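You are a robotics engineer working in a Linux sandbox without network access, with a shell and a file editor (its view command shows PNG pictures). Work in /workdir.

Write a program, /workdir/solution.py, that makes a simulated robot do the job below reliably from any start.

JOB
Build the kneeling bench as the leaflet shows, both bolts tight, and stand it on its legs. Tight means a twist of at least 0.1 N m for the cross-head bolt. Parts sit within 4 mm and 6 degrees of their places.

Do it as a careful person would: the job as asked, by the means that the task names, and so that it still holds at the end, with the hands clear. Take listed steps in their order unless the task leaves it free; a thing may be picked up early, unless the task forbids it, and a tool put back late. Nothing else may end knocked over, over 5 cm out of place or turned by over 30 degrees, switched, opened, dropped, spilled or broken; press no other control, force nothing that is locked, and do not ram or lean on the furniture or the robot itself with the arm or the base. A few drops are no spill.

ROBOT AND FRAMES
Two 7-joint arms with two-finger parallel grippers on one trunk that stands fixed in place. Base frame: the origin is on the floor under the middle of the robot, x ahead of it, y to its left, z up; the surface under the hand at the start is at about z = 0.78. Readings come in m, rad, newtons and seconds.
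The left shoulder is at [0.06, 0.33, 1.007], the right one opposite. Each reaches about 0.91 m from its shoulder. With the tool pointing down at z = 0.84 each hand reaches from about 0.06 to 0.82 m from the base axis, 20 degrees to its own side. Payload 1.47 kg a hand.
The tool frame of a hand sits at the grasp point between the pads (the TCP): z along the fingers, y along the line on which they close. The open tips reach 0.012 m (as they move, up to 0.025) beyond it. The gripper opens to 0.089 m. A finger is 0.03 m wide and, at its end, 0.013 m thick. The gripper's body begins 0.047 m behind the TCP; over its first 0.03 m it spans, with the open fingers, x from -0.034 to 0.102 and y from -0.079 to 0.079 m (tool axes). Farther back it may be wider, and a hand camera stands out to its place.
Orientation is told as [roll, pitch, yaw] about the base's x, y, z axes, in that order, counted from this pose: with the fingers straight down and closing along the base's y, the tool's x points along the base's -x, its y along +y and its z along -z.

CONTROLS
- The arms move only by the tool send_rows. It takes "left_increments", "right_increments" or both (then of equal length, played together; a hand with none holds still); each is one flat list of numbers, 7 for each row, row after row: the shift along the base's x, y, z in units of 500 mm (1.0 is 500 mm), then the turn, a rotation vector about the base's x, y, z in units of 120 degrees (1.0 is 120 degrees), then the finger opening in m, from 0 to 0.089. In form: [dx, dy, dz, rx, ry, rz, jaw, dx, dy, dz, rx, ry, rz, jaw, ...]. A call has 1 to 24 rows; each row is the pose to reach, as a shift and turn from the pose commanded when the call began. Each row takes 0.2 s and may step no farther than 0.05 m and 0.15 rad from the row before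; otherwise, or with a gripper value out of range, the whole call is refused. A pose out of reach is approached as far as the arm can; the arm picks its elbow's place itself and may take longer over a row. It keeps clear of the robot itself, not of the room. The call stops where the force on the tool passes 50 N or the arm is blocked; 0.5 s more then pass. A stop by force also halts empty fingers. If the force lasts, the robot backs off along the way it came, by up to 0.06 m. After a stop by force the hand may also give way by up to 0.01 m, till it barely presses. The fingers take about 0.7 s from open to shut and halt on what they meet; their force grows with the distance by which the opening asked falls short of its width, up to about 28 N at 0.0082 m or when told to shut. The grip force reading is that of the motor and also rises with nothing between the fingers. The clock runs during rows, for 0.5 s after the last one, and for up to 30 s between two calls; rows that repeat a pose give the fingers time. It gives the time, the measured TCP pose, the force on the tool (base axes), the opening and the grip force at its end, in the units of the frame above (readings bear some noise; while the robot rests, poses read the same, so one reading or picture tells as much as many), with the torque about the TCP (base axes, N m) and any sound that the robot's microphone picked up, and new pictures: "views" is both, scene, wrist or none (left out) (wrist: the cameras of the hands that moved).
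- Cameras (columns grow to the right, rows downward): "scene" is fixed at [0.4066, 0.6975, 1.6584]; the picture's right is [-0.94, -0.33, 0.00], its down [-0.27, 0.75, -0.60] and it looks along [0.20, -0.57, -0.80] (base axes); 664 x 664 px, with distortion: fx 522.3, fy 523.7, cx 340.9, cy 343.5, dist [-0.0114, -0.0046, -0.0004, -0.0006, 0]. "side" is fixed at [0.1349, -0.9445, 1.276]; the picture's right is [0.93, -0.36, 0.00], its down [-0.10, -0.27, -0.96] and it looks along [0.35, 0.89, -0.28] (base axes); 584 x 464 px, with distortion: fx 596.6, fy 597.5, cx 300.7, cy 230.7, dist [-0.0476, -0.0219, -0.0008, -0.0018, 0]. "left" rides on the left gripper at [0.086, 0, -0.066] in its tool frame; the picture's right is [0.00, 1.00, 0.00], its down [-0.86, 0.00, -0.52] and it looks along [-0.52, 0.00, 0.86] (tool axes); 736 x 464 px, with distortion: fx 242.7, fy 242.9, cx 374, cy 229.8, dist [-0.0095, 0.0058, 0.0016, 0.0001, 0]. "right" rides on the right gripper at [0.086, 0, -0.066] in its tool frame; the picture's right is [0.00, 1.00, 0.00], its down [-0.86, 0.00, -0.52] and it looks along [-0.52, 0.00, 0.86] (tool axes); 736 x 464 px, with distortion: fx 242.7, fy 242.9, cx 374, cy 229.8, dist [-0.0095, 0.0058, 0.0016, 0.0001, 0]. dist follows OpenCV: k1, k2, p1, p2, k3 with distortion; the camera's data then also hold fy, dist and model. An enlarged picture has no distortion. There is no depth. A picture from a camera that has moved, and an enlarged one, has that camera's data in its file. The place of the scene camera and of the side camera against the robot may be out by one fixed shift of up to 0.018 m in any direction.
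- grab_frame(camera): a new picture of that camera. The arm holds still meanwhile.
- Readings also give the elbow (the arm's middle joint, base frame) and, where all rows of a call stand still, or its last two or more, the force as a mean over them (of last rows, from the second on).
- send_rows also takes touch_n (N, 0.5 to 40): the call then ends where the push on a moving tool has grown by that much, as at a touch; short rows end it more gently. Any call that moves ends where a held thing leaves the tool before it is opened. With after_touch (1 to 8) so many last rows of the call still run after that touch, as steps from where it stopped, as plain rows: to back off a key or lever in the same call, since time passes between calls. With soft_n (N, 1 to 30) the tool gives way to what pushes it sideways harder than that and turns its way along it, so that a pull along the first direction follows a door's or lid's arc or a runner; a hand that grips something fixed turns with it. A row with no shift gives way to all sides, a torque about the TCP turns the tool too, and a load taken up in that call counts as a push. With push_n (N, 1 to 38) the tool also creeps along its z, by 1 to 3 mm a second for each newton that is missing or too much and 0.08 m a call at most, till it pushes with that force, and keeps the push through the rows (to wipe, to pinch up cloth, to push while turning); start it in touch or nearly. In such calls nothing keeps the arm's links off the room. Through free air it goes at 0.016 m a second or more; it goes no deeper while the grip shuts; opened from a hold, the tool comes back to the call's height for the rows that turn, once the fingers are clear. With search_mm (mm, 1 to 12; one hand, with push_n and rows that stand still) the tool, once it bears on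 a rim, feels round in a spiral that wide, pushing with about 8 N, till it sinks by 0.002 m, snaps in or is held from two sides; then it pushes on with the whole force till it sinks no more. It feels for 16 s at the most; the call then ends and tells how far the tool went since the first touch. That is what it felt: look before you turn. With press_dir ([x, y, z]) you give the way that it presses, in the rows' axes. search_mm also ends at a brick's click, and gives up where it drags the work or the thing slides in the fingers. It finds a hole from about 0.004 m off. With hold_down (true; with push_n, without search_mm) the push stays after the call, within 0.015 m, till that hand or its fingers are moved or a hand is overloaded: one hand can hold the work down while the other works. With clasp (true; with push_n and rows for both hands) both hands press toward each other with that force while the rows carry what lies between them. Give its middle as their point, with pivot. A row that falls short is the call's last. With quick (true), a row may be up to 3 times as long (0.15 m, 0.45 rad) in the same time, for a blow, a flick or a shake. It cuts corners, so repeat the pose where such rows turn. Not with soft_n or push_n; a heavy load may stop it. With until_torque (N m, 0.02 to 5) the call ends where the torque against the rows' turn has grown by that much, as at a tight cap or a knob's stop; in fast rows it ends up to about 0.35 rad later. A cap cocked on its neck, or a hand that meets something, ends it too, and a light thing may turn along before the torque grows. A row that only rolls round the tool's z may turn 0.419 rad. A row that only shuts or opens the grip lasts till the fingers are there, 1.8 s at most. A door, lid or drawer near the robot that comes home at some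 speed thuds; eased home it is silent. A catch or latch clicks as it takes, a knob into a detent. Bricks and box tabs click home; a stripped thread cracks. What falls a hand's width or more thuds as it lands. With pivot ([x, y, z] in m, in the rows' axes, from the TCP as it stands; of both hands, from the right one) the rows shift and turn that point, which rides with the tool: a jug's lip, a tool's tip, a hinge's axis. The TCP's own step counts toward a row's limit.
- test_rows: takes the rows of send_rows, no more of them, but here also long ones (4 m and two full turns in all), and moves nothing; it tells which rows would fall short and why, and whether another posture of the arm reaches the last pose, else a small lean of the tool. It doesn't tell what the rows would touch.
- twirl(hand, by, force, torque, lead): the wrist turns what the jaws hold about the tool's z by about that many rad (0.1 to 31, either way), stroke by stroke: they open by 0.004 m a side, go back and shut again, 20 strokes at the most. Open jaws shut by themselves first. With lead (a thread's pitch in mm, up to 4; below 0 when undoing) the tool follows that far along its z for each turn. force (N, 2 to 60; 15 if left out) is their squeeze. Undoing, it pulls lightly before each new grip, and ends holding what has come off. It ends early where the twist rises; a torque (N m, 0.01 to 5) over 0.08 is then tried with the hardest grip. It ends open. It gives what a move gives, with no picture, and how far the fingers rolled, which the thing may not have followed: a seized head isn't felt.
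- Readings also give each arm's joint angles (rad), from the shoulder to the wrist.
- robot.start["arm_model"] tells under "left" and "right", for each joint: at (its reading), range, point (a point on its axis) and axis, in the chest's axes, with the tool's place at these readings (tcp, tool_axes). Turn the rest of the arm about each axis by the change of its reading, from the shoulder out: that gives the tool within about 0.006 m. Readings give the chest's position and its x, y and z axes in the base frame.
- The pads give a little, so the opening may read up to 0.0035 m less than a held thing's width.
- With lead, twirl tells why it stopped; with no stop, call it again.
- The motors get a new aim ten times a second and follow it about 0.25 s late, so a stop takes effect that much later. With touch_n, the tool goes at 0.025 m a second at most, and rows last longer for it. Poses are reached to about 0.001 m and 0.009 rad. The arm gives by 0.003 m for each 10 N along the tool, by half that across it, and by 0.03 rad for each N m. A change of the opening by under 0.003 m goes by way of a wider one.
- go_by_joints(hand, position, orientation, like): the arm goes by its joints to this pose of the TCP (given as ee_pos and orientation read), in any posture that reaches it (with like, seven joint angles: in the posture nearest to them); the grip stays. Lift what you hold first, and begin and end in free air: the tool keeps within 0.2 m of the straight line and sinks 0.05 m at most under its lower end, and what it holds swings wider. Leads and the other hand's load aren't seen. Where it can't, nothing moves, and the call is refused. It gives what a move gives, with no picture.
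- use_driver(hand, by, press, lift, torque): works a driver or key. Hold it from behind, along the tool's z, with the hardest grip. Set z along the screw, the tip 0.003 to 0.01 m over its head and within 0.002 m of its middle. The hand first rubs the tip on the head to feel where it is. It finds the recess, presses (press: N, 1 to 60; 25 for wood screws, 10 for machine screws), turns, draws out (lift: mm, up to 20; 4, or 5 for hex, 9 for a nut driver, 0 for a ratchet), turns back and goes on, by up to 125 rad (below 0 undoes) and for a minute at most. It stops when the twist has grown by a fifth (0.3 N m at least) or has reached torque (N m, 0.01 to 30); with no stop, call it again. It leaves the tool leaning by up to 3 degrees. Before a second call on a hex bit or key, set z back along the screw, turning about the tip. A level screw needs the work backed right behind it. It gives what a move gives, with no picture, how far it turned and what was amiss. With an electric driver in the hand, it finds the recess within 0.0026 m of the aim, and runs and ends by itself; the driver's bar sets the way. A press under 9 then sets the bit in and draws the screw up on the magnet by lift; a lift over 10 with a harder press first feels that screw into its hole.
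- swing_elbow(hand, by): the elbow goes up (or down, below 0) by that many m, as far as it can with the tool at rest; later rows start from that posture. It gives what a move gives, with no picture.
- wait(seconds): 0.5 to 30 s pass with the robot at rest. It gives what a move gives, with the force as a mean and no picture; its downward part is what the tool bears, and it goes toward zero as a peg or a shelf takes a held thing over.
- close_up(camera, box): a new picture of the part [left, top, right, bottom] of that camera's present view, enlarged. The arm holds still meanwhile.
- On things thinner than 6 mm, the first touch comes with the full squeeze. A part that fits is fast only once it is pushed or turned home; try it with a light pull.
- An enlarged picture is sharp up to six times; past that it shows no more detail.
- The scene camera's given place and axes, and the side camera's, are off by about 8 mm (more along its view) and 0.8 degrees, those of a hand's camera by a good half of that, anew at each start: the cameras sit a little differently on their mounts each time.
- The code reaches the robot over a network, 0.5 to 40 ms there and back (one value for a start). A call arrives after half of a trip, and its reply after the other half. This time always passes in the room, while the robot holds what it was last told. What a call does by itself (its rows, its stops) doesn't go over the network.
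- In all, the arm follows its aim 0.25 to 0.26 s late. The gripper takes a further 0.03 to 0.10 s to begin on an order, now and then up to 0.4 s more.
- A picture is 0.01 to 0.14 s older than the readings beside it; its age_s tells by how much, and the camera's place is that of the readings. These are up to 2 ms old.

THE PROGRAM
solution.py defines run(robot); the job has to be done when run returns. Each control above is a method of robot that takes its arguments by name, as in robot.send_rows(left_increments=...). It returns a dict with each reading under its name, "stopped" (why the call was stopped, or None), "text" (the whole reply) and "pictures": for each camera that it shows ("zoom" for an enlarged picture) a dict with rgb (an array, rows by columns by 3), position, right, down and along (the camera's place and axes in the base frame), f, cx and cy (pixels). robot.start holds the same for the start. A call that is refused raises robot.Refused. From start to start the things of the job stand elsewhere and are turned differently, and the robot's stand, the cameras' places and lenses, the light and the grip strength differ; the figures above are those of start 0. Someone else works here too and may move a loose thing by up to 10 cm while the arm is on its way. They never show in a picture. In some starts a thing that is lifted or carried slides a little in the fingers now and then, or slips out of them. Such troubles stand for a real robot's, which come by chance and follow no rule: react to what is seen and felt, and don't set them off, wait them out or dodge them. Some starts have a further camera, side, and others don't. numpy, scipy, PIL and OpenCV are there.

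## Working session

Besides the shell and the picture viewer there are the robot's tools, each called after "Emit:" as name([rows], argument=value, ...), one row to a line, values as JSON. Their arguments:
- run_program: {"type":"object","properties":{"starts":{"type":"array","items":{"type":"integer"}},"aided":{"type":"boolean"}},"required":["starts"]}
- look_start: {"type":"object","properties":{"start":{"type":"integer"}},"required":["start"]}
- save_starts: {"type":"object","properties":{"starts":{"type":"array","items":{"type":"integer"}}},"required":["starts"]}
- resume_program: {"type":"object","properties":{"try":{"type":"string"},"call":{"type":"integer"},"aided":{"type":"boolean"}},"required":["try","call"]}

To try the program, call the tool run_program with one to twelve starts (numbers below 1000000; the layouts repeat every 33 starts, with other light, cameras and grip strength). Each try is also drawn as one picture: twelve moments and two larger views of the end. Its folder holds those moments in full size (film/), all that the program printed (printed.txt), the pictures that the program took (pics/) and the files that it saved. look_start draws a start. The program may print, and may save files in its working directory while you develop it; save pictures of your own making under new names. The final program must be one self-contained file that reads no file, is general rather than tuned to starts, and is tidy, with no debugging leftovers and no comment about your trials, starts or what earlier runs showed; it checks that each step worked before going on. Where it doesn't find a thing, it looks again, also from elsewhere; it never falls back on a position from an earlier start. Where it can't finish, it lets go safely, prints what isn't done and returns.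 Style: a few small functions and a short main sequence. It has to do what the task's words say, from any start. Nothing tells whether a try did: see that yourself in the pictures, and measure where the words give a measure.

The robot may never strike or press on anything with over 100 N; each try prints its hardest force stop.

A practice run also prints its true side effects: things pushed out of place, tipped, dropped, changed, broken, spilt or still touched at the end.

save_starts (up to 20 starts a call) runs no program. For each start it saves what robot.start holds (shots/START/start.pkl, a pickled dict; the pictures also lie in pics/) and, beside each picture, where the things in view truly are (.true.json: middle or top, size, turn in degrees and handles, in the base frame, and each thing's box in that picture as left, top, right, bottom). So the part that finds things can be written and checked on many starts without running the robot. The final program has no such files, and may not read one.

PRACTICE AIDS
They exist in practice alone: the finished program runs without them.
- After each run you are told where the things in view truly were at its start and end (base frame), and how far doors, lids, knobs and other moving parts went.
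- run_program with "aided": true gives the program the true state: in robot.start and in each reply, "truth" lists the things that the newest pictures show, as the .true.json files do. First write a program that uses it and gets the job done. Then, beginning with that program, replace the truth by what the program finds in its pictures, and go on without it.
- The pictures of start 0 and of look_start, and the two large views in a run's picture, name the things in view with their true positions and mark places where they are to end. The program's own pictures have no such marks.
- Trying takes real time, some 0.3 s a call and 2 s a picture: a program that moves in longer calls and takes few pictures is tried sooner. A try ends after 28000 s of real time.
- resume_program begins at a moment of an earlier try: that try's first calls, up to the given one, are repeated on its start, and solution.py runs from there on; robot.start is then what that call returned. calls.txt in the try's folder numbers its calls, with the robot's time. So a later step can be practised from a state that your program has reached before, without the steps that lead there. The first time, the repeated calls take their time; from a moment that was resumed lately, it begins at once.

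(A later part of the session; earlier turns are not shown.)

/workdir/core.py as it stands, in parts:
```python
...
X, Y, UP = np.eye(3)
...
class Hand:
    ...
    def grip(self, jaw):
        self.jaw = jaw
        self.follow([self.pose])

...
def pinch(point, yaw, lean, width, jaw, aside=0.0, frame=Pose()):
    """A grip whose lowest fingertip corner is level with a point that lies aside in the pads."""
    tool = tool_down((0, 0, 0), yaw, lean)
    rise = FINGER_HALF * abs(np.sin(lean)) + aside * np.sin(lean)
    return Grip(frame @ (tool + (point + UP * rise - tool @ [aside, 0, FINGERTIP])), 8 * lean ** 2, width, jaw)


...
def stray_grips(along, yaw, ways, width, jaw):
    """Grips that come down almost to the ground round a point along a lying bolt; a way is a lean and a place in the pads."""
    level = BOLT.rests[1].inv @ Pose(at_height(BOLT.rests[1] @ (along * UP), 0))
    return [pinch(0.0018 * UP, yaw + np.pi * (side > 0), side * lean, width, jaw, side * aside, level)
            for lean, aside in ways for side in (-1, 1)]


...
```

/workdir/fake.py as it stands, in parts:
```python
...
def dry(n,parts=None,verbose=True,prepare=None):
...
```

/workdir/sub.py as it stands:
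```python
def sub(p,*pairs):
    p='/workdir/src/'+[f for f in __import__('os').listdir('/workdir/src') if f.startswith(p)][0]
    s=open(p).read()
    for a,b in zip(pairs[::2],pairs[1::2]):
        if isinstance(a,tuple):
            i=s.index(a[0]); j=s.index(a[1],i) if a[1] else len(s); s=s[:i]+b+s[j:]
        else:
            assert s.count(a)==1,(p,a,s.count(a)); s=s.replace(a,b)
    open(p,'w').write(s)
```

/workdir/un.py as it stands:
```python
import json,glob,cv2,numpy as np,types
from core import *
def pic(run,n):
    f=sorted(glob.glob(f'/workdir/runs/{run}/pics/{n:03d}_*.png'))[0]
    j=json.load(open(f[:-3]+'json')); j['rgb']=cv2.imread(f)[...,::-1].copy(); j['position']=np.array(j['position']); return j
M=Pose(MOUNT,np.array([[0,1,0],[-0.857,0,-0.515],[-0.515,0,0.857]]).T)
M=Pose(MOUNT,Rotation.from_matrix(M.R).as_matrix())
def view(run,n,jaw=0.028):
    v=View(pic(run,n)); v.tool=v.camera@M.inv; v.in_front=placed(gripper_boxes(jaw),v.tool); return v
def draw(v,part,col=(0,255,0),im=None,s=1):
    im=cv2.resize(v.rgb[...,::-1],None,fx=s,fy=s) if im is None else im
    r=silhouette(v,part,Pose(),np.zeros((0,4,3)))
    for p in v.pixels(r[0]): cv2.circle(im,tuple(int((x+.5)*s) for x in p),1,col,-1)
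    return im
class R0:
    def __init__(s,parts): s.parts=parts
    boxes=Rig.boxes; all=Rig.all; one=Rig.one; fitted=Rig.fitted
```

Emit:
run_program(starts=[42,44,48,41], aided=true)

```text
start 42: the program ran to its end; ended at 216 s after 158 calls; force stops 0; side effects: none; picture: runs/063_start42/film.png
truly, at the start (base frame, m): bench seat middle [0.435, 0.109, 0.79], turned -92.0 degrees; bench leg middle [0.641, 0.19, 0.881], turned -91.0 degrees; bench leg middle [0.639, 0.12, 0.881], turned 89.0 degrees; locking bar middle [0.715, 0.422, 0.789], turned 129.0 degrees; cross-head bolt middle [0.555, 0.252, 0.799], turned 156.0 degrees; cross-head bolt middle [0.616, -0.02, 0.799], turned 49.0 degrees; electric cross screwdriver middle [0.436, 0.403, 0.939], turned 35.0 degrees; way bar (green end pushed in: it drives in; red: o middle [0.439, 0.399, 0.888], slid to 0.005 (shut -0.005, open 0.005); cross screwdriver middle [0.504, 0.451, 0.881], turned 35.0 degrees; electric cross screwdriver shaft middle [0.436, 0.403, 0.835], turned to 0.0 degrees (shut 0.0, open 360.0); tool block middle [0.47, 0.428, 0.815], turned 35.0 degrees; leg holder middle [0.639, 0.13, 0.795], turned -91.0 degrees
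truly, at the end (base frame, m): bench seat middle [0.435, 0.109, 0.79], turned -92.0 degrees; bench leg middle [0.641, 0.19, 0.881], turned -91.0 degrees; bench leg middle [0.639, 0.12, 0.881], turned 89.0 degrees; locking bar middle [0.715, 0.422, 0.789], turned 129.0 degrees; cross-head bolt middle [0.555, 0.252, 0.799], turned 156.0 degrees; cross-head bolt middle [0.406, 0.094, 0.804], turned 157.0 degrees; electric cross screwdriver middle [0.436, 0.403, 0.939], turned 35.0 degrees; way bar (green end pushed in: it drives in; red: o middle [0.439, 0.399, 0.888], slid to 0.005 (shut -0.005, open 0.005); leg holder middle [0.639, 0.13, 0.795], turned -91.0 degrees
truly, parts that move: way bar (green end pushed in: it drives in; red: o slides from -5 (shut) to 5 (open) mm: 5 at the start, 5 to 5 on the way, 5 at the end; electric cross screwdriver shaft turns from 0 (shut) to 360 (open) degrees: 0 at the start, 0 to 0 on the way, 0 at the end; left prop table drawer slides from 0 (shut) to 705 (open) mm: 0 at the start, 0 to 0 on the way, 0 at the end
#3 locate bolt moved 23.5 err [2.5 1.3 0.2] yaw 110.1/30.0 tilt 85.9/85 q [0.52, 0.51] max 0.52
7 ok [-0.  0.  0.]; 11 the fingers did not close on the bolt [0.012, 0.0003]; #9 locate bolt moved 5.8 err [2.4 2.  0.2] yaw 80.6/156.0 tilt 85.9/85 q [0.49, 0.4] max 0.54
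0 ok [1. 0. 0.]; 9 ok [-0. -1.  0.]; #18 sight bolt moved 4.8 err [4.1 1.2 0.2] yaw 83.2/160.0 tilt 85.9/85 q [0.52] max 0.52
13 the fingers did not close on the bolt [0.004, 0.0119]; #20 locate bolt moved 14.6 err [2.1 2.  0.2] yaw 81.0/157.0 tilt 85.9/85 q [0.52, 0.5] max 0.52
FAIL Abort() ['experiment']
sim 216 real 378

start 44: the program ran to its end; ended at 235 s after 174 calls; force stops 0; side effects: none; picture: runs/063_start44/film.png
truly, at the start (base frame, m): bench seat middle [0.375, 0.165, 0.79], turned -94.0 degrees; bench leg middle [0.607, 0.24, 0.881], turned -67.0 degrees; bench leg middle [0.635, 0.175, 0.881], turned 113.0 degrees; locking bar middle [0.572, 0.435, 0.789], turned 2.0 degrees; cross-head bolt middle [0.492, 0.118, 0.799], turned -91.0 degrees; cross-head bolt middle [0.627, 0.342, 0.799], turned 37.0 degrees; electric cross screwdriver middle [0.341, 0.514, 0.939], turned 2.0 degrees; way bar (green end pushed in: it drives in; red: o middle [0.341, 0.51, 0.888], slid to 0.005 (shut -0.005, open 0.005); cross screwdriver middle [0.424, 0.519, 0.881], turned 2.0 degrees; electric cross screwdriver shaft middle [0.341, 0.515, 0.835], turned to 0.0 degrees (shut 0.0, open 360.0); tool block middle [0.383, 0.517, 0.815], turned 2.0 degrees; leg holder middle [0.631, 0.184, 0.795], turned -67.0 degrees; flaxseed eye pillow middle [0.576, -0.275, 0.792]; rolled green yoga mat middle [0.825, -0.038, 0.841]
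truly, at the end (base frame, m): bench seat middle [0.375, 0.165, 0.79], turned -94.0 degrees; bench leg middle [0.607, 0.24, 0.881], turned -67.0 degrees; bench leg middle [0.635, 0.175, 0.881], turned 113.0 degrees; locking bar middle [0.572, 0.435, 0.789], turned 2.0 degrees; cross-head bolt middle [0.492, 0.118, 0.799], turned -91.0 degrees; cross-head bolt middle [0.348, 0.15, 0.804], turned -179.0 degrees; electric cross screwdriver middle [0.341, 0.514, 0.939], turned 2.0 degrees
truly, parts that move: way bar (green end pushed in: it drives in; red: o slides from -5 (shut) to 5 (open) mm: 5 at the start, 5 to 5 on the way, 5 at the end; electric cross screwdriver shaft turns from 0 (shut) to 360 (open) degrees: 0 at the start, 0 to 0 on the way, 0 at the end; left prop table drawer slides from 0 (shut) to 705 (open) mm: 0 at the start, 0 to 0 on the way, 0 at the end
#3 locate bolt moved 21.1 err [1.8 2.1 0.2] yaw 175.8/69.0 tilt 85.9/85 q [0.44, 0.33] max 0.53
#4 sight bolt moved 3.1 err [ 2.3 -0.9  0.2] yaw -177.6/69.0 tilt 85.9/85 q [0.54] max 0.54
#5 sight bolt moved 1.4 err [ 3.5 -0.1  0.2] yaw 176.3/69.0 tilt 85.9/85 q [0.51] max 0.51
#8 held bolt moved 0.0 err [-0.4 -3.8  3.8] yaw 86.2/-17.0 tilt 86.2/85 q [0.41, 0.31] max 0.41
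8 ok [-1. -2.  0.]; 12 l; the commanded pose is now the measured one [0.0118, 0.0003]; #10 locate bolt moved 7.1 err [2.5 2.5 0.2] yaw 95.6/-170.0 tilt 85.9/85 q [0.47, 0.39] max 0.53
1 ok [0. 1. 0.]; 10 ok [0. 1. 0.]; 16 the fingers did not close on the bolt [0.0041, 0.0122]; #22 locate bolt moved 18.6 err [ 2.1 -0.2  0.2] yaw 80.9/-179.0 tilt 85.9/85 q [0.55, 0.54] max 0.5
FAIL Abort() ['experiment']
sim 235 real 419

start 48: the program ran to its end; ended at 293 s after 194 calls; force stops 0; side effects: none; picture: runs/063_start48/film.png
truly, at the start (base frame, m): bench seat middle [0.327, 0.023, 0.79], turned -84.0 degrees; bench leg middle [0.547, 0.189, 0.881], turned -96.0 degrees; bench leg middle [0.54, 0.119, 0.881], turned 84.0 degrees; locking bar middle [0.554, 0.279, 0.789], turned 0.0 degrees; cross-head bolt middle [0.597, -0.029, 0.799], turned 71.0 degrees; cross-head bolt middle [0.622, 0.328, 0.799], turned 121.0 degrees; electric cross screwdriver middle [0.372, 0.378, 0.939], turned 34.0 degrees; way bar (green end pushed in: it drives in; red: o middle [0.375, 0.374, 0.888], slid to 0.005 (shut -0.005, open 0.005); cross screwdriver middle [0.441, 0.426, 0.881], turned 34.0 degrees; electric cross screwdriver shaft middle [0.372, 0.378, 0.835], turned to 0.0 degrees (shut 0.0, open 360.0); tool block middle [0.407, 0.402, 0.815], turned 34.0 degrees; leg holder middle [0.541, 0.129, 0.795], turned -96.0 degrees; flaxseed eye pillow middle [0.526, -0.425, 0.792]; rolled green yoga mat middle [0.775, -0.189, 0.841]; left prop table drawer middle [0.572, 0.238, 0.663], slid to 0.0 (shut 0.0, open 0.705)
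truly, at the end (base frame, m): bench seat middle [0.327, 0.023, 0.79], turned -84.0 degrees; bench leg middle [0.547, 0.189, 0.881], turned -96.0 degrees; bench leg middle [0.54, 0.119, 0.881], turned 84.0 degrees; locking bar middle [0.554, 0.279, 0.789], turned 0.0 degrees; cross-head bolt middle [0.355, 0.026, 0.804], turned 21.0 degrees; cross-head bolt middle [0.622, 0.328, 0.799], turned 121.0 degrees; leg holder middle [0.541, 0.129, 0.795], turned -96.0 degrees; electric cross screwdriver middle [0.372, 0.378, 0.939], turned 34.0 degrees; cross screwdriver middle [0.441, 0.426, 0.881], turned 34.0 degrees; way bar (green end pushed in: it drives in; red: o middle [0.375, 0.374, 0.888], slid to 0.005 (shut -0.005, open 0.005); electric cross screwdriver shaft middle [0.372, 0.378, 0.835], turned to 0.0 degrees (shut 0.0, open 360.0); left prop table drawer middle [0.572, 0.238, 0.663], slid to 0.0 (shut 0.0, open 0.705); tool block middle [0.407, 0.402, 0.815], turned 34.0 degrees
truly, parts that move: way bar (green end pushed in: it drives in; red: o slides from -5 (shut) to 5 (open) mm: 5 at the start, 5 to 5 on the way, 5 at the end; electric cross screwdriver shaft turns from 0 (shut) to 360 (open) degrees: 0 at the start, 0 to 0 on the way, 0 at the end; left prop table drawer slides from 0 (shut) to 705 (open) mm: 0 at the start, 0 to 0 on the way, 0 at the end
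#3 locate bolt moved 20.2 err [0.4 0.7 0.2] yaw 178.1/92.0 tilt 85.9/85 q [0.44, 0.33] max 0.54
9 l; the commanded pose is now the measured one [0.0002, 0.0297]; #5 locate bolt moved 10.4 err [1.1 0.1 0.2] yaw -170.4/-63.0 tilt 85.9/85 q [0.43, 0.44] max 0.5
#6 sight bolt moved 1.7 err [2.8 0.4 0.2] yaw -170.1/-63.0 tilt 85.9/85 q [0.55] max 0.55
7 ok [-0.  2.  0.]; 3 ok [-0.  2.  0.]; 11 the fingers did not close on the bolt [0.0175, 0.0]; #19 locate bolt moved 2.5 err [1.6 0.6 0.2] yaw -80.6/23.0 tilt 85.9/85 q [0.46, 0.35] max 0.48
14 ok [ 2. -1.  0.]; FAIL Abort() ['experiment']
sim 293 real 489

start 41: the program ran to its end; ended at 38 s after 28 calls; force stops 0; side effects: none; picture: runs/063_start41/film.png
truly, at the start (base frame, m): bench seat middle [0.339, 0.015, 0.79], turned -87.0 degrees; bench leg middle [0.539, 0.069, 0.881], turned -90.0 degrees; bench leg middle [0.539, -0.001, 0.881], turned 90.0 degrees; locking bar middle [0.549, 0.302, 0.789], turned 0.0 degrees; cross-head bolt middle [0.524, 0.221, 0.799], turned -69.0 degrees; cross-head bolt middle [0.648, 0.176, 0.799], turned -46.0 degrees; electric cross screwdriver middle [0.337, 0.408, 0.939], turned -14.0 degrees; cross screwdriver middle [0.418, 0.388, 0.881], turned -14.0 degrees; way bar (green end pushed in: it drives in; red: o middle [0.336, 0.403, 0.888], slid to 0.005 (shut -0.005, open 0.005); electric cross screwdriver shaft middle [0.337, 0.409, 0.835], turned to 0.0 degrees (shut 0.0, open 360.0); leg holder middle [0.539, 0.009, 0.795], turned -90.0 degrees; tool block middle [0.379, 0.398, 0.815], turned -14.0 degrees
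truly, at the end (base frame, m): bench seat middle [0.339, 0.015, 0.79], turned -87.0 degrees; bench leg middle [0.539, 0.069, 0.881], turned -90.0 degrees; bench leg middle [0.539, -0.001, 0.881], turned 90.0 degrees; locking bar middle [0.549, 0.302, 0.789], turned 0.0 degrees; cross-head bolt middle [0.365, 0.023, 0.819], turned -90.0 degrees; cross-head bolt middle [0.648, 0.176, 0.799], turned -46.0 degrees; leg holder middle [0.539, 0.009, 0.795], turned -90.0 degrees; cross screwdriver middle [0.418, 0.388, 0.881], turned -14.0 degrees; tool block middle [0.379, 0.398, 0.815], turned -14.0 degrees; way bar (green end pushed in: it drives in; red: o middle [0.336, 0.403, 0.888], slid to 0.005 (shut -0.005, open 0.005); electric cross screwdriver shaft middle [0.337, 0.409, 0.835], turned to 0.0 degrees (shut 0.0, open 360.0); electric cross screwdriver middle [0.337, 0.408, 0.939], turned -14.0 degrees; flaxseed eye pillow middle [0.526, -0.425, 0.792]
truly, parts that move: way bar (green end pushed in: it drives in; red: o slides from -5 (shut) to 5 (open) mm: 5 at the start, 5 to 5 on the way, 5 at the end; electric cross screwdriver shaft turns from 0 (shut) to 360 (open) degrees: 0 at the start, 0 to 0 on the way, 0 at the end
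Trouble with experiment: the left arm stopped: stopped in row 7 (left hand): the held thing left the tool; the commanded pose is n
FAIL Abort() ['print_']
sim 38 real 71
```

```bash
cd /workdir; grep -n "stray_grips\|STRAY_BOLT_GRIPS\|lying_grips" src/*.py; cp old/solution_059.py solution.py
```

```text
src/g_steps.py:322:def lying_grips(height, below, leans, width, jaw):
src/g_steps.py:328:def stray_grips(along, yaw, ways, width, jaw):
src/g_steps.py:336:LYING_BOLT_GRIPS = lying_grips(-0.0025, 0.0037, (0.57, 0.78, 1.0), 0.011, 0.018)
src/g_steps.py:337:STRAY_BOLT_GRIPS = (
src/g_steps.py:338:    stray_grips(-0.0025, 0, ((0, 0), (0, 0.012), (0, -0.012), (0.3, -0.012), (-0.3, 0.012), (0.6, -0.013), (-0.6, 0.013)),
src/g_steps.py:340:    + stray_grips(-0.024, 0, ((0, 0), (0, -0.01), (0.2, -0.014), (0.4, -0.016)), 0.006, 0.012)
src/g_steps.py:341:    + stray_grips(-0.037, 0, ((-0.2, 0.012), (-0.4, 0.015)), 0.006, 0.012)
src/g_steps.py:342:    + stray_grips(-0.0195, np.pi / 2, ((0, 0), (0, 0.011), (0, -0.011), (0.4, -0.012), (-0.4, 0.012)), 0.039, 0.046))
src/g_steps.py:346:                      for grip in lying_grips(height, 0.009, [lean], 0.0302, 0.04)]
src/g_steps.py:380:            relay(rig, bolt, STRAY_BOLT_GRIPS, spots, functools.partial(plan_bolt, rig, bolt, hole))
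```

```bash
cd /workdir; sed -n 300,420p src/g_steps.py; grep -n "class Grip" -A22 src/*.py; grep -n "def relay" -A45 src/g_steps.py
```

```text
    if along < SECOND_LEG + 0.004 < goal:
        slide_bar(hand, end, SECOND_LEG - 0.008)
        thread_bar(hand, end, SECOND_LEG)
    slide_bar(hand, end, goal)
    if goal == 0 and length(bar.pose.p - seat.pose @ in_mortise(end, goal).p) < 0.004:
        hand.settle(seat.pose @ bar_rests(end, goal) @ bar.local.inv + UP * 0.0005)
    leave_bar(hand, end)


def fit_bar(rig):
    """The bar goes through both legs until its holes lie over the inserts."""
    bar = rig.one(BAR)
    for _ in range(8):
        holes = np.sort(bar.local @ BAR_HOLES, axis=0) - INSERTS
        if rig.fitted(BOLT) or (bar.fitted and np.abs(holes[:, 0]).max() < 0.0012 and np.abs(holes[:, 1]).max() < 0.002):
            return
        (draw_bar if bar.fitted else start_bar)(rig)
    raise Trouble("the bar's holes do not come over the inserts")


# ---------------------------------------------------------------- the bolts

def lying_grips(height, below, leans, width, jaw):
    """Grips for a round thing that lies flat: the fingers slant toward its tip, with one corner just below its axis."""
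    return [pinch(-below * UP, yaw, way * lean, width, jaw, -way * FINGER_HALF, Pose(UP * height, turn(-Y * np.pi / 2)))
            for lean in leans for yaw, way in ((np.pi, 1), (0, -1))]


def stray_grips(along, yaw, ways, width, jaw):
    """Grips that come down almost to the ground round a point along a lying bolt; a way is a lean and a place in the pads."""
    level = BOLT.rests[1].inv @ Pose(at_height(BOLT.rests[1] @ (along * UP), 0))
    return [pinch(0.0018 * UP, yaw + np.pi * (side > 0), side * lean, width, jaw, side * aside, level)
            for lean, aside in ways for side in (-1, 1)]


BOLT_GRIPS = [pinch(-0.0075 * UP, 0, lean, 0.011, 0.024, -0.018 * lean) for lean in (0, 0.15, 0.3, 0.45)]
LYING_BOLT_GRIPS = lying_grips(-0.0025, 0.0037, (0.57, 0.78, 1.0), 0.011, 0.018)
STRAY_BOLT_GRIPS = (
    stray_grips(-0.0025, 0, ((0, 0), (0, 0.012), (0, -0.012), (0.3, -0.012), (-0.3, 0.012), (0.6, -0.013), (-0.6, 0.013)),
                0.011, 0.018)
    + stray_grips(-0.024, 0, ((0, 0), (0, -0.01), (0.2, -0.014), (0.4, -0.016)), 0.006, 0.012)
    + stray_grips(-0.037, 0, ((-0.2, 0.012), (-0.4, 0.015)), 0.006, 0.012)
    + stray_grips(-0.0195, np.pi / 2, ((0, 0), (0, 0.011), (0, -0.011), (0.4, -0.012), (-0.4, 0.012)), 0.039, 0.046))
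DRIVER_GRIPS = [pinch(UP * 0.13, 0, lean, 0.028, 0.044, -0.028 * lean)
                for lean in (0, 0.15, 0.3, 0.45, -0.3, -0.45, -0.6, -0.7)]
LYING_DRIVER_GRIPS = [grip._replace(cost=30 * (1 - lean)) for lean in (1.0, 0.8, 0.6, 0.3) for height in (0.13, 0.165)
                      for grip in lying_grips(height, 0.009, [lean], 0.0302, 0.04)]
TWIST = 0.2


def plan_bolt(rig, bolt, hole, source=None):
    """How to take a bolt to its hole; a slanting grip ends short, and the bolt slides down the rest of the way."""
    grips = BOLT_GRIPS if (source or bolt.pose).z[2] > 0.9 else LYING_BOLT_GRIPS
    for short in (0, 0.013, 0.018, 0.022):
        plan = choose(rig, bolt, grips, 0.05, upright_ways(bolt, rig.seat.pose @ Pose(hole + UP * short), 0.05), source=source)
        if plan.hand:
            break
    return plan


def drop_in(hand, place):
    """Feel the held bolt into a hole of the bar, as far as the fingers stay above the bar, and let it slide down."""
    bolt, seat = hand.held, hand.rig.seat
    mouth = seat.pose @ at_height(place.p, BAR_TOP)
    seen, match = find_hole(hand.look(mouth, 0.03), mouth, 0.003, 0.005)
    goal = seat.pose @ place + (seen - mouth) * (match > 0.8)
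    lowest = corners_of(placed(gripper_boxes(hand.wide), goal @ bolt.local.inv))[:, 2].min()
    goal += UP * np.clip(mouth[2] + 0.0015 - lowest, 0, mouth[2] - 0.006 - (goal @ BOLT.lead)[2])
    offsets = around(0.0018 * cross(hand.pose.y, UP), 0.001 * hand.pose.y, 13)
    insert(hand, goal, -UP, mouth[2] - (goal @ BOLT.lead)[2], offsets, 2.5, 4)
    let_go(hand, seat.pose @ place.at_height(BOLT_LOOSE), seat, UP * 0.05)


def set_bolts(rig):
    """Both bolts go through the bar's holes onto the inserts; one that lies awkwardly is first laid on the seat."""
    seat = rig.seat
    holes = [at_height(hole, BOLT_LOOSE) for hole in rig.one(BAR).local @ BAR_HOLES]
    spots = [flat([0, y, 0], yaw) @ BOLT.rests[1] + 0.02 * flat(yaw=yaw).x for y in (0.052, -0.052) for yaw in (0, np.pi)]
    for bolt, hole in moves(rig, BOLT, holes, functools.partial(plan_bolt, rig)):
        if plan_bolt(rig, bolt, hole).hand is None:
            relay(rig, bolt, STRAY_BOLT_GRIPS, spots, functools.partial(plan_bolt, rig, bolt, hole))
        plan = pick(rig, bolt, lambda: plan_bolt(rig, bolt, hole), 0.05, 0.03)
        hand, place = plan.hand, seat.pose.inv @ plan.ways[1][0]
        bring(hand, place.at_height(BOLT_LOOSE + 0.04))
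        drop_in(hand, place)
        inspect(hand, BOLT)


def rolling(start, goal, spin, pivot):
    """Poses that roll the tool about a pivot; a tool that only rolls about itself may take longer steps."""
    poses = glide(start, goal, 0.25, spin, pivot)
    only_rolls = all(length(a.p - b.p) < 0.0008 and length(a.z - b.z) < 0.01 for a, b in zip(poses, poses[1:]))
    return poses[::-2][::-1] if only_rolls else poses


def in_recess(driver, bolt):
    miss = driver.lead - bolt.pose.p
    return abs(miss[2] + RECESS) < 0.002 and length(miss[:2]) < 0.0045


def centre_on(hand, bolt):
    """Share the error by which the recess has drawn the tip aside between the driver's slant and the bolt's place."""
    driver, grip = hand.held, hand.pose.p
    miss, arm = at_height(driver.lead - bolt.pose.p, 0), driver.lead - grip
    driver.put(driver.pose.turned(cross(miss / 2, arm) / (arm @ arm), grip), hand)
    bolt.put(bolt.pose + miss / 2, bolt.carrier)
    return miss


def turn_driver(hand, bolt, angle, wait, press, **options):
    """Press the held driver on a bolt, giving way to its recess once it is in, and turn it clockwise."""
    driver = hand.held
    start = hand.pose + (centre_on(hand, bolt) if in_recess(driver, bolt) else at_height(bolt.pose.p - driver.lead, 0))
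    poses = rolling(start, start.turned(-UP * angle, bolt.pose.p), -angle, bolt.pose.p)
    return hand.follow([start] * wait + poses + poses[-1:], push_n=press, press_dir=list(-UP), **options)


def draw_tight(hand, bolt):
    """Turn on in small steps until the twist is reached, then ease back so that the tip comes free; true if it was."""
    twist = lambda: (hand.read("moment") + cross(hand.pose.p - hand.held.pose.p, hand.read("force")))[2]
    for _ in range(8):
112:def relay(rig, part, grips, spots, plan_from):
113-    """Set a part down on the seat, at the spot from which it can best be taken anew."""
114-    seat = rig.seat
115-    plan_to = lambda spot: choose(rig, part, grips, 0.06, upright_ways(part, seat.pose @ spot, 0.05))
116-
117-    def cost(spot):
118-        total = crowding(rig, part, seat.pose @ spot + UP * 0.012)
119-        for plan in (plan_to, lambda spot: plan_from(seat.pose @ spot)):
120-            total += plan(spot).cost if total < np.inf else 0
121-        return total
122-
123-    spot = min(spots, key=cost)
124-    plan = pick(rig, part, lambda: plan_to(spot), 0.06, 0.03)
125-    hand, spot = plan.hand, seat.pose.inv @ plan.ways[1][0]
126-    bring(hand, spot + UP * 0.025)
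127-    hand.move((seat.pose @ spot + -UP * 0.006) @ part.local.inv, 0.025, touch_n=3)
128-    let_go(hand, seat.pose @ spot, None, -0.05 * hand.pose.z)
129-
130-
131-def around(a, b, count):
132-    """Offsets in steps of two vectors, nearest first."""
133-    steps = sorted(itertools.product(range(-3, 4), repeat=2), key=lambda step: np.hypot(step[0], 1.1 * step[1]))
134-    return [i * a + j * b for i, j in steps[:1] + steps[:count]]
135-
136-
137-def moves(rig, kind, places, plan_for):
138-    """Parts of a kind with their places on the seat, one pair after the other until all are fitted."""
139-    for _ in range(6):
140-        parts = [part for part in rig.all(kind) if not part.fitted]
141-        free = [place for place in places if all(length(place - part.local.p) > 0.03 for part in rig.fitted(kind))]
142-        if not parts:
143-            return
144-        cost = {(i, j): min(plan_for(part, place).cost, 1e3) for i, part in enumerate(parts) for j, place in enumerate(free)}
145-        pairs = min((list(enumerate(order)) for order in itertools.permutations(range(len(free)), len(parts))),
146-                    key=lambda pairs: sum(map(cost.get, pairs)))
147-        i, j = min(pairs, key=lambda pair: (not parts[pair[0]].carrier, parts[pair[0]].pose.z[2] > 0.9, cost[pair]))
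148-        yield parts[i], free[j]
149-    raise Trouble(f"a {kind.name} does not stay in its place")
150-
151-
152-# ---------------------------------------------------------------- the legs
153-
154-def corner_grip(side, yaw, lean):
155-    """A slanting grip over one of the leg's top corners, which also suits a leg that stands on its side."""
156-    tool = tool_down((0, 0.065 * side, 0.165 - 0.009 * side), yaw, -side * np.sign(yaw) * lean)
157-    return Grip(tool + 0.03 * tool.z, 8 * lean ** 2, 0.018, 0.04)
```

```bash
cd /workdir; grep -n "def pinch" -A10 src/*.py; grep -n "Grip = " -A3 src/*.py; grep -n "def choose" -A48 src/*.py; cat t_all.py; cat t_fall.py; cat build.sh
```

```text
src/d_plan.py:9:def pinch(point, yaw, lean, width, jaw, aside=0.0, frame=Pose()):
src/d_plan.py-10-    """A grip whose lowest fingertip corner is level with a point that lies aside in the pads."""
src/d_plan.py-11-    tool = tool_down((0, 0, 0), yaw, lean)
src/d_plan.py-12-    rise = FINGER_HALF * abs(np.sin(lean)) + aside * np.sin(lean)
src/d_plan.py-13-    return Grip(frame @ (tool + (point + UP * rise - tool @ [aside, 0, FINGERTIP])), 8 * lean ** 2, width, jaw)
src/d_plan.py-14-
src/d_plan.py-15-
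src/d_plan.py-16-def strain(hand, poses, jaw, obstacles):
src/d_plan.py-17-    """How awkward some poses are for a hand; infinite if one is out of reach or touches something."""
src/d_plan.py-18-    reach = np.array([hand.spare_reach(pose) for pose in poses])
src/d_plan.py-19-    roll = np.abs([hand.roll(pose) for pose in poses])
src/d_plan.py:5:Grip = namedtuple("Grip", "pose cost width jaw")
src/d_plan.py-6-Plan = namedtuple("Plan", "cost hand grip ways")
src/d_plan.py-7-
src/d_plan.py-8-
src/d_plan.py:45:def choose(rig, part, grips, rise, *stations, source=None):
src/d_plan.py-46-    """The hand and grip that serve best to take a part and then at all stations, each of which offers several ways."""
src/d_plan.py-47-    hands, starts = rig.hands, upright_ways(part, source or part.pose, rise)
src/d_plan.py-48-    if part.carrier and not source:
src/d_plan.py-49-        starts = starts[:1]
src/d_plan.py-50-        if not part.fitted:
src/d_plan.py-51-            hands, starts = [part.carrier], [[part.pose]]
src/d_plan.py-52-            grips = [Grip(part.local.inv, 0, part.carrier.opening, part.carrier.wide)]
src/d_plan.py-53-    best = Plan(np.inf, None, None, None)
src/d_plan.py-54-    for grip, hand in itertools.product(sorted(grips, key=lambda grip: grip.cost), hands):
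src/d_plan.py-55-        if grip.cost < best.cost:
src/d_plan.py-56-            extra, ways = best_ways(hand, part, grip, (starts, *stations), best.cost - grip.cost)
src/d_plan.py-57-            if ways:
src/d_plan.py-58-                best = Plan(grip.cost + extra, hand, grip, ways)
src/d_plan.py-59-    return best
src/d_plan.py-60-
src/d_plan.py-61-
src/d_plan.py-62-def upright_ways(part, pose, rise):
src/d_plan.py-63-    return [[alike, alike + UP * rise / 2, alike + UP * rise] for alike in part.alike(pose)]
src/d_plan.py-64-
src/d_plan.py-65-
src/d_plan.py-66-def crowding(rig, part, pose):
src/d_plan.py-67-    """How close a part would come to other things in a pose; infinite if it would touch them."""
src/d_plan.py-68-    free = gaps(placed(part.kind.boxes, pose), rig.boxes(part))
src/d_plan.py-69-    return np.sum((0.01 / free) ** 2) if free.min() > 0.005 else np.inf
src/d_plan.py-70-
src/d_plan.py-71-
src/d_plan.py-72-def detours():
src/d_plan.py-73-    """Ways round things, cheapest first: extra height, a midpoint's shift, the turn's share on reaching and leaving it."""
src/d_plan.py-74-    sides = [np.zeros(3)] + [far * flat(yaw=k * np.pi / 4).x for far in (0.08, 0.16, 0.26, 0.36) for k in range(8)]
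src/d_plan.py-75-    shares = {(0.5, 0.5): 0, (0, 0): 0.03, (1, 1): 0.03, (0, 1): 0.08}
src/d_plan.py-76-    options = itertools.product((0, 0.015, 0.035, 0.06, 0.1, 0.14, 0.175, 0.23), sides, shares)
src/d_plan.py-77-    return sorted(options, key=lambda option: 2.5 * option[0] + length(option[1]) + shares[option[2]])
src/d_plan.py-78-
src/d_plan.py-79-
src/d_plan.py-80-def route(hand, goal):
src/d_plan.py-81-    """Poses that take a hand to a goal, in reach and clear of all things, with its load over the table."""
src/d_plan.py-82-    rig, start = hand.rig, hand.pose
src/d_plan.py-83-    load, obstacles = rig.riders(hand), hand.obstacles(hand)
src/d_plan.py-84-
src/d_plan.py-85-    def room(pose):
src/d_plan.py-86-        carried = placed(load, pose)
src/d_plan.py-87-        free = gaps(np.concatenate([hand.boxes(pose, hand.jaw), carried]), obstacles)
src/d_plan.py-88-        if not len(load):
src/d_plan.py-89-            return free
src/d_plan.py-90-        return np.r_[free, gaps(carried, TRUNK), 0.07 - (rig.front.inv @ carried[0, 0])[1]]
src/d_plan.py-91-
src/d_plan.py-92-    if len(load):
src/d_plan.py-93-        hanging = placed(load, start)
import fake,sys,io,contextlib
from multiprocessing import Pool
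def one(n):
    s=io.StringIO()
    with contextlib.redirect_stdout(s): fake.dry(n,verbose=2)
    return s.getvalue().strip()
with Pool(2) as P:
    for l in P.imap(one,[30,31,21,23,19,20,22,24,25,26,27,28,29,*range(19)]): print(l.replace(' | ',' ').replace('ln','')[:330],flush=True)
import fake,core,sys,numpy as np
from core import *
ALL=core.STEPS
def built(rig,bolts=False):
    s=rig.seat
    for l,slot in zip(rig.all(LEG),SLOTS): l.put(s.pose@Pose(slot),s)
    rig.one(BAR).put(s.pose@bar_rests(-1,0),s)
    if bolts:
        for b,i in zip(rig.all(BOLT),INSERTS): b.put(s.pose@Pose(i+UP*BOLT_TIGHT),s)
def scatter(rig,part,rnd,a,b,spread=.05):
    boxes=rig.boxes(part)
    for _ in range(3000):
        p=a+(b-a)*rnd.uniform()+rnd.normal(size=3)*spread; top=rnd.choice([TABLE,SEAT_TOP,TABLE+.03]); rest=part.kind.rests[0 if what=='bar' else -1 if part.kind is not LEG else rnd.integers(1,3)]
        pose=flat(at_height(p,top),rnd.uniform(0,7))@rest; pose=pose+at_height(p-pose@part.kind.boxes[0][0],0)
        g=gaps(placed(part.kind.boxes,pose),boxes); c=at_height(pose@part.kind.boxes[0][0],top-.004)
        if g.min()>-.002 and gaps(placed(box(.001,.001,.001),Pose(c)),boxes).min()<0 and (rig.seat.pose.inv@c)[1]<.08: part.put(pose); return (rig.seat.pose.inv@part.middle).round(2),round(heading(pose.z),1)
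what=sys.argv[1]
for n in map(int,sys.argv[2:]):
    rnd=np.random.default_rng(n); info=[]
    def prepare(rig):
        s=rig.seat
        if what=='bolt':
            built(rig); b=rig.all(BOLT)[0]; info.append(scatter(rig,b,rnd,b.pose.p,s.pose.p)); fake.STEPS=(None,ALL[3])
        if what=='driver':
            built(rig,True); rig.tight=rig.all(BOLT); b=rig.one(DRIVER); info.append(scatter(rig,b,rnd,b.pose.p,s.pose.p)); fake.STEPS=(None,ALL[5])
        if what=='leg':
            b=rig.all(LEG)[0]; info.append(scatter(rig,b,rnd,b.pose.p,s.pose.p)); fake.STEPS=(None,ALL[1])
        if what=='edge': core.locate=lambda rig,b:b.put(flat(at_height(b.pose.p,b.pose.p[2]-.012),heading(b.pose.x)))
        if what in('bar','edge'):
            built(rig); b=rig.one(BAR); info.append(scatter(rig,b,rnd,s.pose@[.3,-.1,0],s.pose@[-.3,-.1,0],.08)); fake.STEPS=(None,ALL[2])
        if what=='bench':
            built(rig,True); s.put(flat(at_height(s.pose@[0,-.04,0],TABLE),heading(s.pose.x))@rolled(.21)); fake.STEPS=(None,ALL[6])
        print(*info,end=' ')
    fake.dry(n%33,verbose=2,prepare=prepare)
#!/bin/bash
cat /workdir/src/*.py > /workdir/core.py
```

```bash
cd /workdir; cat > t_x.py <<'E'
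from sub import sub
sub('g','''def stray_grips(along, yaw, ways, width, jaw):''','''def stray_grips(along, yaw, ways, width, jaw, cost):''')
sub('g','''    return [pinch(0.0018 * UP, yaw + np.pi * (side > 0), side * lean, width, jaw, side * aside, level)
            for lean, aside in ways for side in (-1, 1)]
''','''    grips = [pinch(0.0018 * UP, yaw + np.pi * (side > 0), side * lean, width, jaw, side * aside, level)
             for lean, aside in ways for side in (-1, 1)]
    return [grip._replace(cost=grip.cost + cost) for grip in grips]
''')
sub('g','''                0.011, 0.018)
    + stray_grips(-0.024, 0, ((0, 0), (0, -0.01), (0.2, -0.014), (0.4, -0.016)), 0.006, 0.012)
    + stray_grips(-0.037, 0, ((-0.2, 0.012), (-0.4, 0.015)), 0.006, 0.012)
    + stray_grips(-0.0195, np.pi / 2, ((0, 0), (0, 0.011), (0, -0.011), (0.4, -0.012), (-0.4, 0.012)), 0.039, 0.046))''','''                0.011, 0.018, 0)
    + stray_grips(-0.024, 0, ((0, 0), (0, -0.01), (0.2, -0.014), (0.4, -0.016)), 0.006, 0.012, 1)
    + stray_grips(-0.0195, np.pi / 2, ((0, 0), (0, 0.011), (0, -0.011), (0.4, -0.012), (-0.4, 0.012)), 0.039, 0.046, 50))''')
E
python t_x.py; ./build.sh; diff old/solution_059.py core.py; awk 'length>132' core.py | wc -l; python -m pyflakes core.py 2>&1 | head; export OMP_NUM_THREADS=1; (timeout 100 python t_fall.py bolt 1 2 3 4 5 6 > o1.txt 2>&1 &  timeout 100 python -c "
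import fake
for n in (32,21,30,5): fake.dry(n,verbose=2)
" > o2.txt 2>&1; wait); cut -c1-300 o1.txt; cut -c1-300 o2.txt
```

```text
1084a1085,1095
> def stands_in_block(rig, views, part):
>     """Whether the part is the driver and stands, perhaps aslant, in its hole; if so it is left there."""
>     before = part.pose
>     if part.kind is DRIVER:
>         part.put(rig.driver_home)
>         if refit(rig, views, part, all_motions(0.012, 0.07), 10, toned=True) > SURE:
>             return True
>     part.put(before, part.carrier)
>     return False
> 
> 
1089c1100
<     if not (part.kind.nests and find_in_bench(rig, views, part, 0.1, SURE + 0.08)):
---
>     if not (stands_in_block(rig, views, part) or (part.kind.nests and find_in_bench(rig, views, part, 0.1, SURE + 0.08))):
1531a1543,1550
> def stray_grips(along, yaw, ways, width, jaw, cost):
>     """Grips that come down almost to the ground round a point along a lying bolt; a way is a lean and a place in the pads."""
>     level = BOLT.rests[1].inv @ Pose(at_height(BOLT.rests[1] @ (along * UP), 0))
>     grips = [pinch(0.0018 * UP, yaw + np.pi * (side > 0), side * lean, width, jaw, side * aside, level)
>              for lean, aside in ways for side in (-1, 1)]
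>     return [grip._replace(cost=grip.cost + cost) for grip in grips]
> 
> 
1534,1538c1553,1557
< STRAY_BOLT_GRIPS = (lying_grips(-0.0025, 0.0037, (-0.6, -0.3, 0.3), 0.011, 0.018)
<                     + lying_grips(-0.033, 0.0017, (-0.6, -0.3, 0.3, 0.6), 0.006, 0.012)
<                     + lying_grips(-0.02, 0.0025, (-0.3, 0.01, 0.3), 0.006, 0.012)
<                     + [pinch(-0.0022 * UP, yaw, lean, 0.039, 0.046, aside, Pose(-0.0195 * UP, turn(-Y * 1.5)))
<                        for yaw in ACROSS for lean, aside in ((0, 0), (0, 0.011), (0, -0.011), (0.4, -0.012), (-0.4, 0.012))])
---
> STRAY_BOLT_GRIPS = (
>     stray_grips(-0.0025, 0, ((0, 0), (0, 0.012), (0, -0.012), (0.3, -0.012), (-0.3, 0.012), (0.6, -0.013), (-0.6, 0.013)),
>                 0.011, 0.018, 0)
>     + stray_grips(-0.024, 0, ((0, 0), (0, -0.01), (0.2, -0.014), (0.4, -0.016)), 0.006, 0.012, 1)
>     + stray_grips(-0.0195, np.pi / 2, ((0, 0), (0, 0.011), (0, -0.011), (0.4, -0.012), (-0.4, 0.012)), 0.039, 0.046, 50))
1919c1938
<     for attempt in range(10):
---
>     for attempt in range(14):
0
python3.13: No module named pyflakes
(array([ 0.09, -0.11, -0.02]), np.float64(3.0)) 1 ok t=107 calls=58 cpu=14 bol:l ln0.00 r0.7 s186 | bol:l ln0.50 r-0.4 s213 | bol:r ln0.00 r1.4 s220
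(array([ 0.14, -0.19, -0.02]), np.float64(0.7)) 2 ok t=100 calls=56 cpu=10 bol:l ln0.00 r-2.1 s223 | bol:l ln0.50 r-0.9 s64 | bol:r ln0.00 r-0.5 s62
(array([ 0.14, -0.15,  0.01]), np.float64(2.0)) 3 ok t=80 calls=43 cpu=4 bol:l ln0.71 r-1.1 s190 | bol:l ln0.15 r0.2 s54
(array([0.09, 0.01, 0.  ]), np.float64(2.6)) 4 FAIL Trouble('no hand can get at the bolt')['set_bolts', 'relay', 'pick', 'approach'] t=2 calls=2 cpu=6 
(array([0.04, 0.02, 0.  ]), np.float64(-0.0)) 5 FAIL Trouble('no hand can get at the bolt')['set_bolts', 'relay', 'pick', 'approach'] t=1 calls=2 cpu=7 
(array([0.09, 0.03, 0.  ]), np.float64(-0.0)) 6 ok t=114 calls=60 cpu=11 bol:r ln0.00 r-1.1 s168 | bol:l ln0.50 r-1.3 s176 | bol:l ln0.00 r0.1 s127
32 ok t=462 calls=251 cpu=7 leg:l ln0.45 r0.3 s230 | leg:l ln0.00 r0.4 s95 | loc:l ln0.00 r-1.0 s135 | loc:r ln0.18 r1.6 s233 | loc:r ln0.05 r0.9 s230 | loc:r ln0.00 r0.8 s206 | bol:r ln0.00 r1.0 s69 | bol:l ln0.30 r0.4 s56 | dri:l ln0.00 r0.1 s244 | sea:r ln0.00 r0.8 s183 | sea:l ln0.10 r-0.8 s173
21 ok t=463 calls=251 cpu=7 leg:l ln0.45 r0.2 s236 | leg:l ln0.00 r0.3 s105 | loc:l ln0.20 r-0.2 s169 | loc:r ln0.18 r1.5 s185 | loc:r ln0.05 r0.7 s206 | loc:r ln0.00 r0.7 s179 | bol:l ln0.15 r-0.2 s79 | bol:l ln0.15 r0.5 s45 | dri:l ln0.00 r-0.3 s238 | sea:r ln0.00 r0.7 s154 | sea:r ln0.10 r0.7 s10
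30 ok t=478 calls=253 cpu=8 leg:l ln0.45 r0.3 s178 | leg:l ln0.15 r0.4 s84 | loc:l ln0.20 r-0.1 s57 | loc:r ln0.18 r2.7 s220 | loc:r ln0.05 r0.8 s176 | loc:r ln0.00 r0.7 s149 | bol:l ln0.00 r0.0 s134 | bol:l ln0.15 r0.0 s80 | dri:l ln0.00 r0.0 s105 | sea:r ln0.00 r0.7 s125 | sea:r ln0.27 r0.9 s125
5 ok t=468 calls=256 cpu=9 leg:l ln0.45 r0.5 s233 | leg:l ln0.00 r0.5 s97 | loc:l ln0.00 r0.6 s171 | loc:r ln0.18 r1.4 s250 | loc:r ln0.05 r0.8 s229 | loc:r ln0.00 r0.7 s253 | bol:l ln0.15 r-1.0 s86 | bol:l ln0.45 r-1.9 s233 | dri:l ln0.00 r0.2 s197 | sea:r ln0.00 r0.7 s230 | sea:r ln0.10 r0.8 s180
```

```bash
cd /workdir; python un.py 2>&1 | tail; grep -n "#" core.py | grep -v "# ------" | head -20; grep -n "print(\|open(\|imwrite\|truth" core.py; cp core.py solution.py; cp core.py old/solution_064.py; rm -rf old/src_0658; cp -r src old/src_0658; wc -l solution.py
```

```text
173:# The seat's frame lies on its upturned face, x to the robot's left and y toward the robot.
182:# boxes: for keeping clear; turns: like poses about z; lead: the point that enters an opening first;
183:# slip: how far it may move in the fingers (across, down, in pitch); rests: the ways it may lie about;
184:# nests: the poses that it can keep in the bench, in the seat's frame.
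186:# tone: weights for the logarithms of red, green and blue that give a high sum on the thing and a low one on the table.
200:# Places of the bar's middle along the seat: its nose meets the first leg, the first push ends, it meets the second.
282:# Tool axes: z along the fingers, y along their closing, x toward the hand's camera.
1137:    doubt = 0.09 if part.kind is LEG else 0.02  # a leg shows little of its pitch
1715:    seen = agreed(sight_tip(hand, hole), find_hole, hole, 0.25)  # a hand that leans far does not see the hole
1944:            print("The bench is built, its bolts are tight and it stands on its legs.")
1946:                print("Not done: putting the driver back")
1949:            print(f"Trouble with {STEPS[done][0]}: {trouble}")
1951:        print("Not done:", ", ".join(name for name, _ in STEPS[done:]))
1955:        print(f"The hands are not back at rest: {trouble}")
1955 solution.py
```

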